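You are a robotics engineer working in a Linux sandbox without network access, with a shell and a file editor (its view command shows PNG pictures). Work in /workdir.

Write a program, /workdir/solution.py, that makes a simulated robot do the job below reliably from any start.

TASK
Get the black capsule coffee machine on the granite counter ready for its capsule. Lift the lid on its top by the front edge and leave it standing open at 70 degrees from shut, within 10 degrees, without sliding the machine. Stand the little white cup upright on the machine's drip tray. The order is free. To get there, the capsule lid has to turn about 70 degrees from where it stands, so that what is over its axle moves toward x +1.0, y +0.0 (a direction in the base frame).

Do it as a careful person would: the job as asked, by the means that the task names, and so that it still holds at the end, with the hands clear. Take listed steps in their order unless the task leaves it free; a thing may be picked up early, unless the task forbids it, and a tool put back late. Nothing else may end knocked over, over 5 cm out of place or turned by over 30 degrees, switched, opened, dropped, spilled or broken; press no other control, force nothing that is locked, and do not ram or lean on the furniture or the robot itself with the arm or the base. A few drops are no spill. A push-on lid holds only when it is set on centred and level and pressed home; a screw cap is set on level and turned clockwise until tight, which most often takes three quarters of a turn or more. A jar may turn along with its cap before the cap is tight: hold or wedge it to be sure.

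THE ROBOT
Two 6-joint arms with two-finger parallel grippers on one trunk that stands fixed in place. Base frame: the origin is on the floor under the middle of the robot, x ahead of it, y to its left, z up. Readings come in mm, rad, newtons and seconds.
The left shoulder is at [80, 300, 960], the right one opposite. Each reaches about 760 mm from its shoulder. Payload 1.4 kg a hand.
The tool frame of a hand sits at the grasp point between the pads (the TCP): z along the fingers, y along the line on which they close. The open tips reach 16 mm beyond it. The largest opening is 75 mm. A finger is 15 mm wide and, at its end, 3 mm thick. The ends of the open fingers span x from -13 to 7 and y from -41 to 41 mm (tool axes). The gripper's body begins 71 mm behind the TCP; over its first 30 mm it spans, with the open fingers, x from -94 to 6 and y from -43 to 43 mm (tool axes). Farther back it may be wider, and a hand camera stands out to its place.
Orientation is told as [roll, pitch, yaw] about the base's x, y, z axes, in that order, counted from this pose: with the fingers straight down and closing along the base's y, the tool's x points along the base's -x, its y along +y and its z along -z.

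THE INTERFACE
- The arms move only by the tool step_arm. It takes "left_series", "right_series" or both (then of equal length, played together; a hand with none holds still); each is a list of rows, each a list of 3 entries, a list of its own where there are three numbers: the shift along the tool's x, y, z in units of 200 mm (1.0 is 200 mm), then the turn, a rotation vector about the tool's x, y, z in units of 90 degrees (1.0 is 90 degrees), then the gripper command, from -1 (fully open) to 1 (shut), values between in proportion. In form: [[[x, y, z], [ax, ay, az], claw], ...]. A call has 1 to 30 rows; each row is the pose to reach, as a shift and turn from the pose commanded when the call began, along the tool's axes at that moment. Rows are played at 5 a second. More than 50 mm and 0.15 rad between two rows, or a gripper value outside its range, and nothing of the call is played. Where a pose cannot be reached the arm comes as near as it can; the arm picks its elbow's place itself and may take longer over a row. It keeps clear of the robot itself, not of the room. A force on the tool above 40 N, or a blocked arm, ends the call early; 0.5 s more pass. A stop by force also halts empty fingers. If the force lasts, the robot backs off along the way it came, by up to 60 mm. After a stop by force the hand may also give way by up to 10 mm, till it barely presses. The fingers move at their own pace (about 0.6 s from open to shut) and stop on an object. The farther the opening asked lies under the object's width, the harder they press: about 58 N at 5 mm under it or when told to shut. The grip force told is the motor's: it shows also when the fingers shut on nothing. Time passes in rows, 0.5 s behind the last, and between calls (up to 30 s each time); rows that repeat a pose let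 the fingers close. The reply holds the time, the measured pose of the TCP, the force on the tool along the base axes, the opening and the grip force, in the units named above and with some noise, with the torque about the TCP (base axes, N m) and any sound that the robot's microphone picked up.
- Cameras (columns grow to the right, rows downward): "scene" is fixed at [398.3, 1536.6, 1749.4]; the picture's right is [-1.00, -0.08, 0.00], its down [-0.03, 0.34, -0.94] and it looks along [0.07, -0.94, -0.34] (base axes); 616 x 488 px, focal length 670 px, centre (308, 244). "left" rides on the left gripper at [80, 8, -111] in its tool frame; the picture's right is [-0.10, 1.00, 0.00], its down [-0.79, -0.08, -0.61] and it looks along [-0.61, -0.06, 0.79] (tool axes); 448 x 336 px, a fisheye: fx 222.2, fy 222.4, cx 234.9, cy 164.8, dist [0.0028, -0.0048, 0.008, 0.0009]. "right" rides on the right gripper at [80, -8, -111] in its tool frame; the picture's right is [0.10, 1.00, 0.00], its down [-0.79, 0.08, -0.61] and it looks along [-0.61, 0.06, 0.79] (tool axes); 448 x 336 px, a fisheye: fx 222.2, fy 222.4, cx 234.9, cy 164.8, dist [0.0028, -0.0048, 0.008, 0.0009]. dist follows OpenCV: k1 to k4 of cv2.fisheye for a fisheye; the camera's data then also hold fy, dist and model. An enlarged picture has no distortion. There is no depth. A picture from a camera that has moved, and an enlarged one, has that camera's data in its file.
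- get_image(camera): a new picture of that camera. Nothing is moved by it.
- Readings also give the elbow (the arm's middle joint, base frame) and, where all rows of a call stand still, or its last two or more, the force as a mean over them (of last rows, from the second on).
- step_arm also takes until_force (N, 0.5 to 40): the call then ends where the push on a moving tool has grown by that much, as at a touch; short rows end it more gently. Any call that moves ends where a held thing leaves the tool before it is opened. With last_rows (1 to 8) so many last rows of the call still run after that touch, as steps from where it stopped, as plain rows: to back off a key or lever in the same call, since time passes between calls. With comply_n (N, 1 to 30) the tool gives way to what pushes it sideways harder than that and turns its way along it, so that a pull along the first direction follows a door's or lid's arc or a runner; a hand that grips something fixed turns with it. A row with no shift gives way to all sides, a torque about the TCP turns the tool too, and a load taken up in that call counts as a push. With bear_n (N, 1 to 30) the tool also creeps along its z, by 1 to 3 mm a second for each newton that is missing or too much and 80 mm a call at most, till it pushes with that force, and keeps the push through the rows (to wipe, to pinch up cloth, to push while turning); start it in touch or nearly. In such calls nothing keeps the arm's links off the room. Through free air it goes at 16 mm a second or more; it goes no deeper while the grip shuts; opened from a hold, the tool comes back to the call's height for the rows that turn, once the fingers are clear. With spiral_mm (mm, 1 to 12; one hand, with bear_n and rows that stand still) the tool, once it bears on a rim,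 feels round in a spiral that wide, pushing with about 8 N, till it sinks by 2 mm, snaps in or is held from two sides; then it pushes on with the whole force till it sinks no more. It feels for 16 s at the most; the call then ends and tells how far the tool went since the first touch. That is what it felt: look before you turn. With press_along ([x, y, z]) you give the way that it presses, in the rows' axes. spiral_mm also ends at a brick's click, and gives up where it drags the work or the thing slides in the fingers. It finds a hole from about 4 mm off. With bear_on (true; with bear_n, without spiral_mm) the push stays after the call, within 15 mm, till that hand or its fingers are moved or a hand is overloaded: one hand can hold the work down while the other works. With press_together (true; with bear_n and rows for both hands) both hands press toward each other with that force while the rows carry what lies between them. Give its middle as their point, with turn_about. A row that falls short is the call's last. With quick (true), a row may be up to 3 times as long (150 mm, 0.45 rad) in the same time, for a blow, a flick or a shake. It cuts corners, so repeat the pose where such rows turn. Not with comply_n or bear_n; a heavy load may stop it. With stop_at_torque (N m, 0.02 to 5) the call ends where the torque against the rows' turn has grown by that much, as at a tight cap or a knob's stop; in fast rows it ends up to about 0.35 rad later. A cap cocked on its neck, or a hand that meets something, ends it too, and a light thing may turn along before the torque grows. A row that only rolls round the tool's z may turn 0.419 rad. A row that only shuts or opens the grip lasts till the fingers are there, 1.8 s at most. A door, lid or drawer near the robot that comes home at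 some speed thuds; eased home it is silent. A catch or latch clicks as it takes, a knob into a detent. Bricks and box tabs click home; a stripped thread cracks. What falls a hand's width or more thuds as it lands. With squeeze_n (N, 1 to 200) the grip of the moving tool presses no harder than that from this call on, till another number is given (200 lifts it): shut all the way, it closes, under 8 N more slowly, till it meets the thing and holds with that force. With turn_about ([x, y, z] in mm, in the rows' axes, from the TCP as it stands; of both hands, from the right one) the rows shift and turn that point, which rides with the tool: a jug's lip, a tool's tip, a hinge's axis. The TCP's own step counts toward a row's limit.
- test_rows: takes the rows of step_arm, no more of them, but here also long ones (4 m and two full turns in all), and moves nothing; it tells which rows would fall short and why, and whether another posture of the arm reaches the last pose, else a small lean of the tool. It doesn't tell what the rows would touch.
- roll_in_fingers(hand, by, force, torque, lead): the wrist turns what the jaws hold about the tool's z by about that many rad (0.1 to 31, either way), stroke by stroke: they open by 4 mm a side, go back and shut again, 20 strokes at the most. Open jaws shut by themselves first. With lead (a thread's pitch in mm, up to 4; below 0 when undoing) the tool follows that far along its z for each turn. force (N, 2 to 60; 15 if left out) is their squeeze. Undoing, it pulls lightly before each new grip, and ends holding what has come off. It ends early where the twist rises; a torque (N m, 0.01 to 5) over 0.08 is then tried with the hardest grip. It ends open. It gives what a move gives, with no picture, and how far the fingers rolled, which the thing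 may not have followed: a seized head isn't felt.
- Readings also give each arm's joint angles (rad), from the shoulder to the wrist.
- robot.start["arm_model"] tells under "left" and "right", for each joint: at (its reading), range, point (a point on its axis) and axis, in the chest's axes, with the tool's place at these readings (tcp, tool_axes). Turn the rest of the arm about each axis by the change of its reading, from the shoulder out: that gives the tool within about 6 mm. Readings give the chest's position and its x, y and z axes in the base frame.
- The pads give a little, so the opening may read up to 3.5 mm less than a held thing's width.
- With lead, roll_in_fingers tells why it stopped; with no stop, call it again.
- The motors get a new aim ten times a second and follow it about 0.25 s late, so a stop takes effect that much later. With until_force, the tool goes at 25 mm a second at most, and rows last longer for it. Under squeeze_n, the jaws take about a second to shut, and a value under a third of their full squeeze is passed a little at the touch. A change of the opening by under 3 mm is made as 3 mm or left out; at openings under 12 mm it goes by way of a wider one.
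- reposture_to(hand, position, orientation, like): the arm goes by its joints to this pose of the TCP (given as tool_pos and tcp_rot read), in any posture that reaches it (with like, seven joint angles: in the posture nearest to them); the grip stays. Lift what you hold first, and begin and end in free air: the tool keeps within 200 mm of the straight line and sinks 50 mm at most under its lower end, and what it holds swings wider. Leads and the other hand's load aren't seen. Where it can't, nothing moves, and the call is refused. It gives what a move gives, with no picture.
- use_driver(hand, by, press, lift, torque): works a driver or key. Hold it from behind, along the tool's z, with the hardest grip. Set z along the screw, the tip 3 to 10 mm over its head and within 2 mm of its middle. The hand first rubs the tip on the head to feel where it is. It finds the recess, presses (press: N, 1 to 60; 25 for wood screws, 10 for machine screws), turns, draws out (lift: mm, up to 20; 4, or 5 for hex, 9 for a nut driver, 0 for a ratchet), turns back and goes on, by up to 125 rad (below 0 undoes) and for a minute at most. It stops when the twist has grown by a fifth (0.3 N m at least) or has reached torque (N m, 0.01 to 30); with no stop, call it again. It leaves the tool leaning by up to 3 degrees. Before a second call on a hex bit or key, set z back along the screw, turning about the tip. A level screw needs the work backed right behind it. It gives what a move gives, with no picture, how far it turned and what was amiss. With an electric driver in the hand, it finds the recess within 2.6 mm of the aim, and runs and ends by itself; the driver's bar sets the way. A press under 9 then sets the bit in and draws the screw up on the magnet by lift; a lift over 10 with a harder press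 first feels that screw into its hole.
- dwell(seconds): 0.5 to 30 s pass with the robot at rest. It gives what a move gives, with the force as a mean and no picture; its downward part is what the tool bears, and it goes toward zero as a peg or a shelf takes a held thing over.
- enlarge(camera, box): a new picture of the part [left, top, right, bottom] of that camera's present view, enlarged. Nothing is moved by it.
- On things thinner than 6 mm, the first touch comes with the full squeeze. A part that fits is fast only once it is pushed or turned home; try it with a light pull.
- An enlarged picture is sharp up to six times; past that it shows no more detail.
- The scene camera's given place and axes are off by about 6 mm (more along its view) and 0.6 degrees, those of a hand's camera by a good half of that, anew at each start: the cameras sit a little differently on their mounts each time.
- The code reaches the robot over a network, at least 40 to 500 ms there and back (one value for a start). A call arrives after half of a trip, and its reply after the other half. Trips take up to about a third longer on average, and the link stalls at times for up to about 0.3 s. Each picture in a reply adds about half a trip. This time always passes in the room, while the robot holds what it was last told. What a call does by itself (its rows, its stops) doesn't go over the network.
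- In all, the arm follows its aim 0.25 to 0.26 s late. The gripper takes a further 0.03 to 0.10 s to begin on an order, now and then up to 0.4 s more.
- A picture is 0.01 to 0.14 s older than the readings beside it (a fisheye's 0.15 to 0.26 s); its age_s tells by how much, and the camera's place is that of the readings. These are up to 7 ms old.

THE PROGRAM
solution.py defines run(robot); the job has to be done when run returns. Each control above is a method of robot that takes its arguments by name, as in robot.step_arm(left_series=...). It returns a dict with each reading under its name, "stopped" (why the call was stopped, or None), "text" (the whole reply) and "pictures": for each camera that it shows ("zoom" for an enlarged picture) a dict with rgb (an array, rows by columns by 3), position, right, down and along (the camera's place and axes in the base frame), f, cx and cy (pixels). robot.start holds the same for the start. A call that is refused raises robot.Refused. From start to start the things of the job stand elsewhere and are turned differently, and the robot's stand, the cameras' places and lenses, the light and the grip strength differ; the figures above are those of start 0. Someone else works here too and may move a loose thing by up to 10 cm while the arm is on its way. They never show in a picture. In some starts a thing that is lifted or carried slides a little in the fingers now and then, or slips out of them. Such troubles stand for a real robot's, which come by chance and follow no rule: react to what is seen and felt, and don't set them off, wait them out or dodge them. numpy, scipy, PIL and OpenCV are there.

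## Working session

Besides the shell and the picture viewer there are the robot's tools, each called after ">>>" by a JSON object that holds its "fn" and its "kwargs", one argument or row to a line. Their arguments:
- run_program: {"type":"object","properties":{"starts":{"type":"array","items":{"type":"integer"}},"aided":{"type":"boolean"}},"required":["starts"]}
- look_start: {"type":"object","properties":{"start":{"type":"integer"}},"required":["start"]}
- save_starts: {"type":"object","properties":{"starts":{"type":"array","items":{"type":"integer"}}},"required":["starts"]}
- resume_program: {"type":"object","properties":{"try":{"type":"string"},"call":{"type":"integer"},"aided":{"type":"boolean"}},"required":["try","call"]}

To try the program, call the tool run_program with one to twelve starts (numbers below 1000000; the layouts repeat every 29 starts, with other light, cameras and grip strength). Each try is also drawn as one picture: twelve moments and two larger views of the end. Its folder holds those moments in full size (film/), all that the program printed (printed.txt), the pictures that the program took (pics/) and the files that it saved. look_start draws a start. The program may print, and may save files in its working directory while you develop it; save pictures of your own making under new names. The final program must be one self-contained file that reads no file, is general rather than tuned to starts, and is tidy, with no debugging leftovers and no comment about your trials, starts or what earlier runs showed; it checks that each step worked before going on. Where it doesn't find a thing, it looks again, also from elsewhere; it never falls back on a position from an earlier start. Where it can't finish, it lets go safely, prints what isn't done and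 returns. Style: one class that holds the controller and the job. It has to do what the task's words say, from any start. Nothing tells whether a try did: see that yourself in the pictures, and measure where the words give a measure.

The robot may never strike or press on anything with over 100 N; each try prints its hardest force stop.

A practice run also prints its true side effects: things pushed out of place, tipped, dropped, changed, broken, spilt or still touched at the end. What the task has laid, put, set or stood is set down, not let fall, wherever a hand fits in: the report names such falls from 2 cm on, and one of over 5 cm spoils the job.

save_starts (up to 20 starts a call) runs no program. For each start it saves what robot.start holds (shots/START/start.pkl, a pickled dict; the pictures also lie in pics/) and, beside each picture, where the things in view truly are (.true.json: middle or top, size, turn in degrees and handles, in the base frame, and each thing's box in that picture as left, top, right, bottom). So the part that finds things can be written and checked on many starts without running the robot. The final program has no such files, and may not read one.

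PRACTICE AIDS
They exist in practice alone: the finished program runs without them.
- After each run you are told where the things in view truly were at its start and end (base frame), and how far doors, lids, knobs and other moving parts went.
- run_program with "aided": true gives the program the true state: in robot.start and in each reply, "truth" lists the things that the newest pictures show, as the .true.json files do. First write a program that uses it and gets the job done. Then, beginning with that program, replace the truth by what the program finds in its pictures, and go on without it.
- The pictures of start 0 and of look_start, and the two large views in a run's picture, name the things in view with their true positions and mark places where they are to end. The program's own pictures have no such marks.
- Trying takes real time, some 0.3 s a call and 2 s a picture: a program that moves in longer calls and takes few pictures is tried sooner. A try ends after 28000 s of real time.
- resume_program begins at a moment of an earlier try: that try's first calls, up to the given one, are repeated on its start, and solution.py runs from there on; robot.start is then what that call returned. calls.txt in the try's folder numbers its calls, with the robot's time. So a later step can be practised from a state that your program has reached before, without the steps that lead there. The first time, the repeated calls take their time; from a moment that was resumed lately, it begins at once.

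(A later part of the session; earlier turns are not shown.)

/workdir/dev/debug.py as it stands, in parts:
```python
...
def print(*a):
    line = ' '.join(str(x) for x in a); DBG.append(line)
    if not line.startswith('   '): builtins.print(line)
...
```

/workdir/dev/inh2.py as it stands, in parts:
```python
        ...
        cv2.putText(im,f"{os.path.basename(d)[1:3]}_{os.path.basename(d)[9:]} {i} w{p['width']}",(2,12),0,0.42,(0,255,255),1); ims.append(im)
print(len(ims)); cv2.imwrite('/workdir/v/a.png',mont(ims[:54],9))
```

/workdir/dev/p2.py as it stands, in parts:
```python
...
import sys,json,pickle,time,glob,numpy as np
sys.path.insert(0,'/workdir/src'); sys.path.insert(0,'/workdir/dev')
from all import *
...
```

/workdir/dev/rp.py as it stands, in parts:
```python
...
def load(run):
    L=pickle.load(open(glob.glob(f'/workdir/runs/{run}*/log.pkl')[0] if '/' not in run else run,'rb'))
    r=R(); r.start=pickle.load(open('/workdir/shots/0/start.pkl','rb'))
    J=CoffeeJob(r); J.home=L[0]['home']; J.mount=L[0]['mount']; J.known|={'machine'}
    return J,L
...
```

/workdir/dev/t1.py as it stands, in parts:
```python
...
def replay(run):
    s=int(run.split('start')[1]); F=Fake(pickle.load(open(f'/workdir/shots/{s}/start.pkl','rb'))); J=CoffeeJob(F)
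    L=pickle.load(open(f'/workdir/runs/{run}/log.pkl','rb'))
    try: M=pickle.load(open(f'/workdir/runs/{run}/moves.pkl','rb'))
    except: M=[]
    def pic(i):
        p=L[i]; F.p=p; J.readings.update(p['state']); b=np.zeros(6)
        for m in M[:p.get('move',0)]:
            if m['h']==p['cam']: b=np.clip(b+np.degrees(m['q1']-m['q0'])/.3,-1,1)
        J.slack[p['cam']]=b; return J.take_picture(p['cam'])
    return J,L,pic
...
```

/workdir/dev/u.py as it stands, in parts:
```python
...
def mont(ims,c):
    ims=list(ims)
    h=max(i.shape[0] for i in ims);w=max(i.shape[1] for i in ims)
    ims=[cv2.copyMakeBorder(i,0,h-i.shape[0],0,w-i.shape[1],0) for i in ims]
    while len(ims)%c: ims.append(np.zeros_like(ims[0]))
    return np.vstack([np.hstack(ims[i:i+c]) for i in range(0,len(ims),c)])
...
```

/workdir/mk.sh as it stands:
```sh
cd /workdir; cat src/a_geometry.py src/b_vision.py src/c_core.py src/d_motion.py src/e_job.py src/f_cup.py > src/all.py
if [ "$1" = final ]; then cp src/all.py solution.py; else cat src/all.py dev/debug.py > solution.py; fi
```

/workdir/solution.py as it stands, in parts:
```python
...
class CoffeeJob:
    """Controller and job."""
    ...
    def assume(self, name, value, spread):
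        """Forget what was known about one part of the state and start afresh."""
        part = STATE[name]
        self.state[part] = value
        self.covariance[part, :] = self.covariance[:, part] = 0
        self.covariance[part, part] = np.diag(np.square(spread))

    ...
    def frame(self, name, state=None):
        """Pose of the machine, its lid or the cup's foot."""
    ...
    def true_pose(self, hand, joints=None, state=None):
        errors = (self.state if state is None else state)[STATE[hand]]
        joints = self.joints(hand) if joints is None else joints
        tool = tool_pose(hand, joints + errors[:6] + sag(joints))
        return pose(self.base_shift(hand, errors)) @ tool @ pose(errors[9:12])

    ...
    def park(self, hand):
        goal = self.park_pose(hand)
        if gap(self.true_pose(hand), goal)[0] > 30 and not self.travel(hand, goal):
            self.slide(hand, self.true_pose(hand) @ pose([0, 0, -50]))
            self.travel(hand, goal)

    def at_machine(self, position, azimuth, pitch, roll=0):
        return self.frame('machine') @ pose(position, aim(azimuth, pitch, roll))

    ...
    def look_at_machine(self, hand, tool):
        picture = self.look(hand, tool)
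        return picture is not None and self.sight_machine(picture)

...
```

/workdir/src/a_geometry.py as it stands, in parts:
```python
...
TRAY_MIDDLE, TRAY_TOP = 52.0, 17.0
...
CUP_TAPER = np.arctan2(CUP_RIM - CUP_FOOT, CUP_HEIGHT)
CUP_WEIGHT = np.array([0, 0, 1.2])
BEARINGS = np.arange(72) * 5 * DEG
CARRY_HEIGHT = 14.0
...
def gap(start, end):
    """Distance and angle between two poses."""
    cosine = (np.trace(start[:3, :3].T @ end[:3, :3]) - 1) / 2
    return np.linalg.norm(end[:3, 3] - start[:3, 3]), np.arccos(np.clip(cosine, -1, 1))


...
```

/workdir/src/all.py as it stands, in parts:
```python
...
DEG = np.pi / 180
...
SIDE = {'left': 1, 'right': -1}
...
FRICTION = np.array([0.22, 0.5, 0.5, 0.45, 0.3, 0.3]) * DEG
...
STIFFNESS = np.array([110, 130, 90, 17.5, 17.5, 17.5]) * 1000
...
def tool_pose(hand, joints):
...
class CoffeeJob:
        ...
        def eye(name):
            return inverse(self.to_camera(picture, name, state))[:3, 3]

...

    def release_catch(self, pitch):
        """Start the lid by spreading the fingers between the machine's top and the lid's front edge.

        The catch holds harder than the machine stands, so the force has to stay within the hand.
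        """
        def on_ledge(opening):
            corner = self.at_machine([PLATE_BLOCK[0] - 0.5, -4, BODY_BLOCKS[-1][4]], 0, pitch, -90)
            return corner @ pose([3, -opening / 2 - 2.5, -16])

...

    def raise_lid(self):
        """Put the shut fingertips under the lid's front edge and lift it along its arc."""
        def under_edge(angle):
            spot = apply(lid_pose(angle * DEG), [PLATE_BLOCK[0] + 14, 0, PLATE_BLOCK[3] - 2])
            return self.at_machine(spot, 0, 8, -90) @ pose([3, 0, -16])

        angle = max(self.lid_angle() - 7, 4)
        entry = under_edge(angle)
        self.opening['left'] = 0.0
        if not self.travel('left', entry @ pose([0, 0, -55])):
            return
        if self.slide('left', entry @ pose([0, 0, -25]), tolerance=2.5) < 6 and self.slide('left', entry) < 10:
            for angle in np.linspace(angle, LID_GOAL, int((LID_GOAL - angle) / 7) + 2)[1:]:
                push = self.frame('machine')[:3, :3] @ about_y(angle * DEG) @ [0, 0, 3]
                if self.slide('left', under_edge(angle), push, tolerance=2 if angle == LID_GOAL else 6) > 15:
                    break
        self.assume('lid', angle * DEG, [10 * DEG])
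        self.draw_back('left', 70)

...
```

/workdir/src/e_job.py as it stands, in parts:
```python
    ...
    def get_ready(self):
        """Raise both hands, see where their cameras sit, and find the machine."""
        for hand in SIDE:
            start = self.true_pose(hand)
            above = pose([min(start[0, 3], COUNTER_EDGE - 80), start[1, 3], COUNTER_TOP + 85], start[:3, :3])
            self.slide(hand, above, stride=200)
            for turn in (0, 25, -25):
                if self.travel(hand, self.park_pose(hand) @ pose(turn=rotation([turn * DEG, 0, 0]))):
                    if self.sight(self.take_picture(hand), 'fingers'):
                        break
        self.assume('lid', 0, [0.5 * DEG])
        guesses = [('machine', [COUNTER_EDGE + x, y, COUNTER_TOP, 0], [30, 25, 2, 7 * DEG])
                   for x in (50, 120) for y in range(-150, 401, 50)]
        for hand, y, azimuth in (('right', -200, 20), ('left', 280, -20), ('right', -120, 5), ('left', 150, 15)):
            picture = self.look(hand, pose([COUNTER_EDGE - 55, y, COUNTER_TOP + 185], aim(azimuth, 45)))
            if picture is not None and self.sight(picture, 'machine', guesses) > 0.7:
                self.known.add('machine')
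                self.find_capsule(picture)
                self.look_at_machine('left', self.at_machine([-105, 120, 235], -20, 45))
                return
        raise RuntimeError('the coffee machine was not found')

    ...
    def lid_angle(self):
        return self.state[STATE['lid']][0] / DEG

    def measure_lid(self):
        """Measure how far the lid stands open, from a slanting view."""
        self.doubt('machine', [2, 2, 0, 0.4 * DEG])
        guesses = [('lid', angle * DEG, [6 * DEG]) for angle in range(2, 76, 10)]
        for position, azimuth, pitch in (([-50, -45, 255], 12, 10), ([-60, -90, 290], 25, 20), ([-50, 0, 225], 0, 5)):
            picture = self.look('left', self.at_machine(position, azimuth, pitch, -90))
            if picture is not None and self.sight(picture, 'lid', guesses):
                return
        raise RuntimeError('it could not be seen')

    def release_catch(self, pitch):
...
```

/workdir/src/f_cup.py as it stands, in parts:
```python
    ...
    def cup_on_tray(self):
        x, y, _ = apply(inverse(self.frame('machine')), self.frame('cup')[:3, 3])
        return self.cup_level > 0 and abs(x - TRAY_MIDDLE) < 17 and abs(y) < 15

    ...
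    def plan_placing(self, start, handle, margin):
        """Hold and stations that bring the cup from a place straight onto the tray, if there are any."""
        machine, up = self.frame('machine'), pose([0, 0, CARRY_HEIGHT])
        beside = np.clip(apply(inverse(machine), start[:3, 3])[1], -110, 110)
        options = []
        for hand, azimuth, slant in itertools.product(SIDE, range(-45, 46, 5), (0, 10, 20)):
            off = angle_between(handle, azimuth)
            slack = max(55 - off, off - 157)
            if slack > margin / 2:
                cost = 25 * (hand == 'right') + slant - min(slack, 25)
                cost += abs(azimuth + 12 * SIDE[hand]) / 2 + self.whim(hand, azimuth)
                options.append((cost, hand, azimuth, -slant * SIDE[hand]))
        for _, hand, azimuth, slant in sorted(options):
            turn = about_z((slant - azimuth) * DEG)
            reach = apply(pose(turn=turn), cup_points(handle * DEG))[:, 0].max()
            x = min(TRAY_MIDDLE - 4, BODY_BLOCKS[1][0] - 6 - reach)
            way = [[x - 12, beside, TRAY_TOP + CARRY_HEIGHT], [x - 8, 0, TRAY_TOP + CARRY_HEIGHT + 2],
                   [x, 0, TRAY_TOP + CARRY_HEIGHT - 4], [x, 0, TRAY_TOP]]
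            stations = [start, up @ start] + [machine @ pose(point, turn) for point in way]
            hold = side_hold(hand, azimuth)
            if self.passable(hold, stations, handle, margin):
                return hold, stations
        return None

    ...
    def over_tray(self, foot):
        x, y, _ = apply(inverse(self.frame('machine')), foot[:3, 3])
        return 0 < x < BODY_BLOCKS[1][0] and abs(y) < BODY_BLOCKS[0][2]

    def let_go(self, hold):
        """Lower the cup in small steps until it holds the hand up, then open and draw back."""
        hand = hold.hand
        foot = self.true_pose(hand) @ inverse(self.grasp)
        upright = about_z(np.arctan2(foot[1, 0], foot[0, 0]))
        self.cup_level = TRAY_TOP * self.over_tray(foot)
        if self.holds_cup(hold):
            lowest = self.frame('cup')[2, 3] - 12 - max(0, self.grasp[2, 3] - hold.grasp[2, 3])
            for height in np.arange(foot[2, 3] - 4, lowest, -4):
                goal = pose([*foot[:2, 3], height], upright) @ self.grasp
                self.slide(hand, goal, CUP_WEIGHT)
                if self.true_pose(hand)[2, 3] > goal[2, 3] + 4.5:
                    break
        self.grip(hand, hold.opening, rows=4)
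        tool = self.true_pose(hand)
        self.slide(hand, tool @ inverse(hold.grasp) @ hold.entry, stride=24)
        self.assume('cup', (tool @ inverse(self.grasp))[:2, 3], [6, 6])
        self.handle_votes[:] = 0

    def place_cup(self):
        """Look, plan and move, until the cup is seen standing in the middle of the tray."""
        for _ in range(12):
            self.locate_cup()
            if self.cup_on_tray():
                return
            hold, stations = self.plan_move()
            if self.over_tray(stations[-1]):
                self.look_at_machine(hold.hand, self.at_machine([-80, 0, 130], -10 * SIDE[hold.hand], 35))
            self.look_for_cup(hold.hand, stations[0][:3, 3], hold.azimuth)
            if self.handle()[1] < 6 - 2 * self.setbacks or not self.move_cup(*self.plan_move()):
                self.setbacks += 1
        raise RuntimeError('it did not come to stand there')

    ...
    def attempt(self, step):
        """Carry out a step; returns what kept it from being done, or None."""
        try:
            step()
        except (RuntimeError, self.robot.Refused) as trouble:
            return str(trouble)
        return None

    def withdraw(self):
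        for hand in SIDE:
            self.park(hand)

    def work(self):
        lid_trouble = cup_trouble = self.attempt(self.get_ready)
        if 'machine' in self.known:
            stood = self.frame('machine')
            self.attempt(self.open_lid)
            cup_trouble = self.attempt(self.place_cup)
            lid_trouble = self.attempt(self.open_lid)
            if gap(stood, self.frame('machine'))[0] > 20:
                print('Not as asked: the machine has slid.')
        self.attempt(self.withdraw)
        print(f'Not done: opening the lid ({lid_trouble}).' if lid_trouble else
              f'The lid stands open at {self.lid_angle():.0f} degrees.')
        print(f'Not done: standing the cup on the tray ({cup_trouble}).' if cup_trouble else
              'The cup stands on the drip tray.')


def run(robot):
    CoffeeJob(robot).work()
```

```bash
cd /workdir; cat > dev/lag.py <<'EOF'
import sys,pickle,glob,numpy as np
sys.path.insert(0,'/workdir/src')
from all import *
import matplotlib; matplotlib.use('Agg'); import matplotlib.pyplot as plt
ds=sorted(glob.glob('/workdir/runs/035_*'))
fig,ax=plt.subplots(len(ds),6,figsize=(19,3*len(ds)))
for r,d in enumerate(ds):
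    M=pickle.load(open(d+'/moves.pkl','rb'))
    for j in range(6):
        for hand,col in (('left','b'),('right','r')):
            P=[(m['m1'][j]-m['m0'][j],m['cs'][-1][j]-m['m1'][j],'travel' in m['names']) for m in M if m['hand']==hand and m['ok'] and 'follow' in m['names'] and not {'release_catch','raise_lid','let_go'}&set(m['names'])]
            P=np.array(P,float); x=np.degrees(P[:,0]); x=np.sign(x)*np.log10(1+np.abs(x)*10)
            ax[r,j].scatter(x,np.degrees(P[:,1]),c=col,s=np.where(P[:,2],5,18))
        ax[r,j].grid(); ax[r,j].set_ylim(-1.5,1.5); ax[r,j].set_title(f'{d[-7:]} j{j+1}')
plt.tight_layout(); plt.savefig('/workdir/v/a.png',dpi=80)
EOF
python dev/lag.py; grep -A16 'grip l 0' runs/035_start13/dbg.txt | cut -c1-140
```

```text
Traceback (most recent call last):
  File "/workdir/dev/lag.py", line 4, in <module>
    import matplotlib; matplotlib.use('Agg'); import matplotlib.pyplot as plt
    ^^^^^^^^^^^^^^^^^
ModuleNotFoundError: No module named 'matplotlib'
```

```bash
cd /workdir; cat > dev/lag.py <<'EOF'
import sys,pickle,glob,numpy as np,cv2
sys.path.insert(0,'/workdir/src'); sys.path.insert(0,'/workdir/dev')
from all import *
from u import mont
ds=sorted(glob.glob('/workdir/runs/035_*')); ims=[]
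for r,d in enumerate(ds):
    M=pickle.load(open(d+'/moves.pkl','rb'))
    for j in range(6):
        im=np.full((240,280,3),255,np.uint8)
        for v in (-1,-.5,0,.5,1): cv2.line(im,(0,int(120-v*80)),(280,int(120-v*80)),(200,200,200))
        for v in (-2,-1,0,1,2): cv2.line(im,(int(140+v*45),0),(int(140+v*45),240),(200,200,200))
        for hand,col in (('left',(255,0,0)),('right',(0,0,255))):
            for m in M:
                if m['hand']==hand and m['ok'] and 'follow' in m['names'] and not {'release_catch','raise_lid','let_go'}&set(m['names']):
                    x=np.degrees(m['m1'][j]-m['m0'][j]); x=np.sign(x)*np.log10(1+abs(x)*10); y=np.degrees(m['cs'][-1][j]-m['m1'][j])
                    cv2.circle(im,(int(140+x*45),int(120-y*80)),1 if 'travel' in m['names'] else 3,col,-1 if 'carry' in m['names'] or 'travel' in m['names'] else 1)
        cv2.putText(im,f'{d[-7:]} j{j+1}',(3,14),0,.5,(0,0,0),1); cv2.rectangle(im,(0,0),(279,239),(0,0,0)); ims.append(im)
cv2.imwrite('/workdir/v/a.png',mont(ims,6))
EOF
python dev/lag.py; grep -A16 'grip l 0' runs/035_start13/dbg.txt | cut -c1-140
```

```text
(no output)
```

View /workdir/v/a.png

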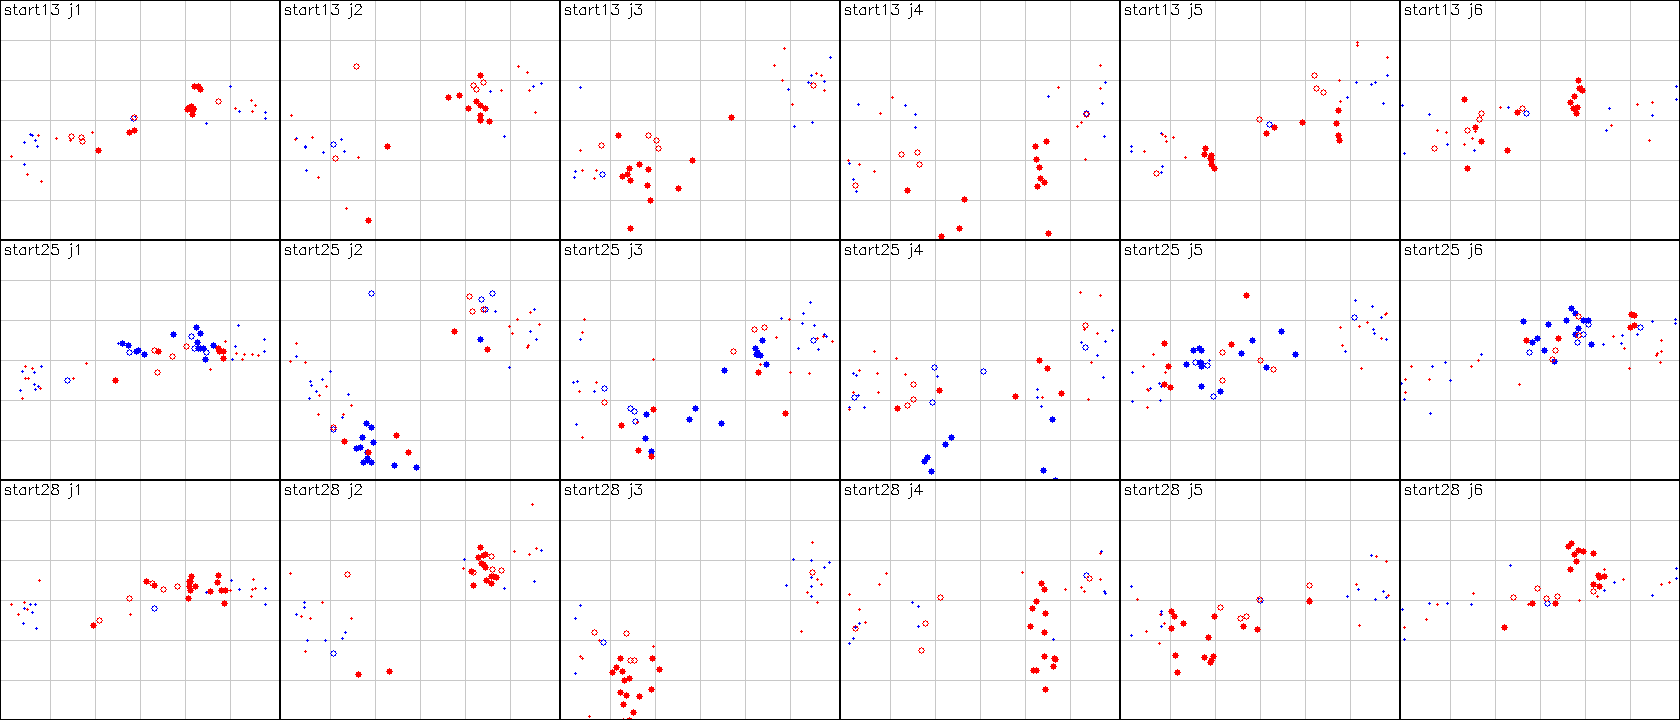

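```bash
cd /workdir; cat > dev/lag2.py <<'EOF'
import sys,pickle,glob,numpy as np
sys.path.insert(0,'/workdir/src')
from all import *
np.set_printoptions(precision=2,suppress=True,linewidth=200)
F=FRICTION
def load(hand,q,w):
    tip=tool_pose(hand,q)[:3,3]; lev=np.array([tool_pose(hand,q+1e-4*s)[:3,3]-tip for s in np.eye(6)])/1e-4
    return lev@[0,0,w]/STIFFNESS,lev
rows=[]
for d in sorted(glob.glob('/workdir/runs/03[5-9]_*')):
    M=pickle.load(open(d+'/moves.pkl','rb'))
    for hand in SIDE:
        prev=np.zeros(6); lastfree=False
        for m in [m for m in M if m['hand']==hand and 'follow' in m['names']]:
            free=m['ok'] and not {'release_catch','raise_lid','let_go'}&set(m['names'])
            cs=[m['c0']]+m['cs']; dq=m['m1']-m['m0']; way=np.sign(dq)*(np.abs(dq)>.1*DEG)
            carry='carry' in m['names']
            if free and lastfree and 'travel' not in m['names']:
                ld,lev=load(hand,m['m1'],1.0)
                rows.append(dict(way=way,prev=prev.copy(),l0=m['c0']-m['m0'],l1=m['cs'][-1]-m['m1'],ld=ld,carry=carry,was=wascarry,lev=lev,dq=dq))
            prev=np.where(way,way,prev); lastfree=free; wascarry=carry
            if 'travel' in m['names'] and len(cs)>3: prev=np.sign(cs[-2]-cs[-3])
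print(len(rows))
def ev(name,f,W=1.2):
    E=[];rev=[]
    for r in rows:
        obs=r['l0']-r['ld']*W*r['was']; e=(f(obs,r['way'],r['prev'])+r['ld']*W*r['carry']-r['l1'])*(r['way']!=0)
        E.append(e@r['lev']); rev.append(((r['way']*r['prev'])[1:4]<0).any())
    E=np.array(E);rev=np.array(rev); n=np.linalg.norm(E,axis=1)
    print(name.ljust(28),'rms all %.2f rev %.2f same %.2f max %.1f'%(np.sqrt((n**2).mean()),np.sqrt((n[rev]**2).mean()),np.sqrt((n[~rev]**2).mean()),n.max()),'zmean rev %.2f'%E[rev,2].mean(),rev.sum())
for W in (1.2,1.6,2.0):
    ev(f'current W{W}',lambda o,w,p:w*np.clip(w*o,.75*F,2.5*F),W)
    for k in (.6,.8,1):
        for a in (1,.6):
            ev(f'rel k{k} a{a} W{W}',lambda o,w,p:w*np.clip(w*(np.where(w*p>0,1,a)*(o-k*p*F)+k*w*F),-1.5*F,3*F),W)
ev('const',lambda o,w,p:w*F)
X=np.array([[r['way'],r['ld']/DEG*r['carry'],r['l1']/DEG] for r in rows])
for j in range(6):
    k=X[:,0,j]!=0; A=np.c_[X[k,0,j],X[k,1,j],np.ones(k.sum())]; c=np.linalg.lstsq(A,X[k,2,j],rcond=None)[0]; print(j+1,c,'res',np.std(X[k,2,j]-A@c).round(2))
EOF
python dev/lag2.py
```

```text
65
current W1.2                 rms all 3.25 rev 4.16 same 2.58 max 9.7 zmean rev -1.99 24
rel k0.6 a1 W1.2             rms all 4.19 rev 5.61 same 3.06 max 12.4 zmean rev -1.54 24
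rel k0.6 a0.6 W1.2           rms all 3.84 rev 4.90 same 3.06 max 12.0 zmean rev -1.53 24
rel k0.8 a1 W1.2             rms all 3.92 rev 5.05 same 3.07 max 11.3 zmean rev -1.57 24
rel k0.8 a0.6 W1.2           rms all 3.65 rev 4.48 same 3.06 max 11.1 zmean rev -1.58 24
rel k1 a1 W1.2               rms all 3.77 rev 4.72 same 3.09 max 10.8 zmean rev -1.56 24
rel k1 a0.6 W1.2             rms all 3.58 rev 4.29 same 3.08 max 10.7 zmean rev -1.63 24
current W1.6                 rms all 2.95 rev 3.41 same 2.64 max 9.7 zmean rev -0.81 24
rel k0.6 a1 W1.6             rms all 3.89 rev 4.99 same 3.06 max 10.7 zmean rev -1.17 24
rel k0.6 a0.6 W1.6           rms all 3.54 rev 4.25 same 3.06 max 10.7 zmean rev -0.85 24
rel k0.8 a1 W1.6             rms all 3.64 rev 4.45 same 3.07 max 10.7 zmean rev -1.19 24
rel k0.8 a0.6 W1.6           rms all 3.37 rev 3.84 same 3.06 max 10.7 zmean rev -0.91 24
rel k1 a1 W1.6               rms all 3.53 rev 4.17 same 3.09 max 10.8 zmean rev -1.13 24
rel k1 a0.6 W1.6             rms all 3.32 rev 3.70 same 3.08 max 10.8 zmean rev -0.96 24
current W2.0                 rms all 3.02 rev 3.23 same 2.88 max 9.7 zmean rev 0.44 24
rel k0.6 a1 W2.0             rms all 3.65 rev 4.49 same 3.06 max 10.7 zmean rev -0.80 24
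rel k0.6 a0.6 W2.0           rms all 3.35 rev 3.80 same 3.06 max 10.7 zmean rev -0.18 24
rel k0.8 a1 W2.0             rms all 3.45 rev 4.01 same 3.07 max 10.7 zmean rev -0.81 24
rel k0.8 a0.6 W2.0           rms all 3.20 rev 3.42 same 3.06 max 10.7 zmean rev -0.23 24
rel k1 a1 W2.0               rms all 3.39 rev 3.84 same 3.09 max 10.8 zmean rev -0.73 24
rel k1 a0.6 W2.0             rms all 3.18 rev 3.35 same 3.08 max 10.8 zmean rev -0.28 24
const                        rms all 4.00 rev 4.99 same 3.28 max 11.7 zmean rev -3.29 24
1 [ 0.2   0.   -0.02] res 0.11
2 [0.61 2.13 0.11] res 0.32
3 [ 0.42  1.56 -0.1 ] res 0.27
4 [ 0.41  1.64 -0.  ] res 0.39
5 [0.24 3.08 0.06] res 0.22
6 [0.21 2.57 0.14] res 0.22
```

```bash
cd /workdir; python - <<'EOF'
def sub(f,a,b):
    s=open(f).read(); assert s.count(a)==1,(f,a); open(f,'w').write(s.replace(a,b))
sub('src/a_geometry.py',"np.array([0, 0, 1.2])","np.array([0, 0, 1.8])")
sub('src/f_cup.py',"""            way = [[x - 12, beside, TRAY_TOP + CARRY_HEIGHT], [x - 8, 0, TRAY_TOP + CARRY_HEIGHT + 2],
""","""            way = [[x - 12, beside, TRAY_TOP + CARRY_HEIGHT + 2], [x - 8, 0, TRAY_TOP + CARRY_HEIGHT + 2],
""")
sub('src/f_cup.py',"""            lowest = self.frame('cup')[2, 3] - 12 - max(0, self.grasp[2, 3] - hold.grasp[2, 3])
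            for height in np.arange(foot[2, 3] - 4, lowest, -4):
""","""            level, slid = self.frame('cup')[2, 3], max(0, self.grasp[2, 3] - hold.grasp[2, 3])
            for height in np.arange(foot[2, 3] - 4, level - 12 - slid, -4):
""")
sub('src/f_cup.py',"""                if self.true_pose(hand)[2, 3] > goal[2, 3] + 4.5:
""","""                if self.true_pose(hand)[2, 3] - goal[2, 3] > (4.5 if height < level + 3 else 9):
""")
sub('src/f_cup.py',"""            if self.over_tray(stations[-1]):
                self.look_at_machine(hold.hand, self.at_machine([-80, 0, 130], -10 * SIDE[hold.hand], 35))
""","""            view = self.at_machine([-80, 0, 130], -10 * SIDE[hold.hand], 35)
            if self.over_tray(stations[-1]) and not self.look_at_machine(hold.hand, view):
                self.find_machine()
""")
sub('src/e_job.py',"""        self.assume('lid', 0, [0.5 * DEG])
        guesses =""","""        self.assume('lid', 0, [0.5 * DEG])
        self.find_machine()

    def find_machine(self):
        \"\"\"Look for the machine all along the counter's front, from one side after the other.\"\"\"
        guesses =""")
sub('src/e_job.py',"""                return
        raise RuntimeError('it could not be seen')""","""                return
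            self.find_machine()
        raise RuntimeError('it could not be seen')""")
s=open('src/f_cup.py').read()
a=s.index("    def withdraw(")
s=s[:a]+'''    def withdraw(self):
        for hand in SIDE:
            self.park(hand)

    def work(self):
        try:
            lid_trouble = cup_trouble = self.attempt(self.get_ready)
            if 'machine' in self.known:
                stood = self.frame('machine')
                self.attempt(self.open_lid)
                cup_trouble = self.attempt(self.place_cup)
                lid_trouble = self.attempt(self.open_lid)
                if gap(stood, self.frame('machine'))[0] > 20:
                    print('Not as asked: the machine has slid.')
            self.attempt(self.withdraw)
        except HandCaught as trouble:
            lid_trouble, cup_trouble = trouble, None if self.cup_on_tray() else trouble
        print(f'Not done: opening the lid ({lid_trouble}).' if lid_trouble else
              f'The lid stands open at {self.lid_angle():.0f} degrees.')
        print(f'Not done: standing the cup on the tray ({cup_trouble}).' if cup_trouble else
              'The cup stands on the drip tray.')


def run(robot):
    CoffeeJob(robot).work()
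'''
open('src/f_cup.py','w').write(s)
EOF
sh mk.sh; python -c "import ast;ast.parse(open('solution.py').read())"
```

```text
(no output)
```

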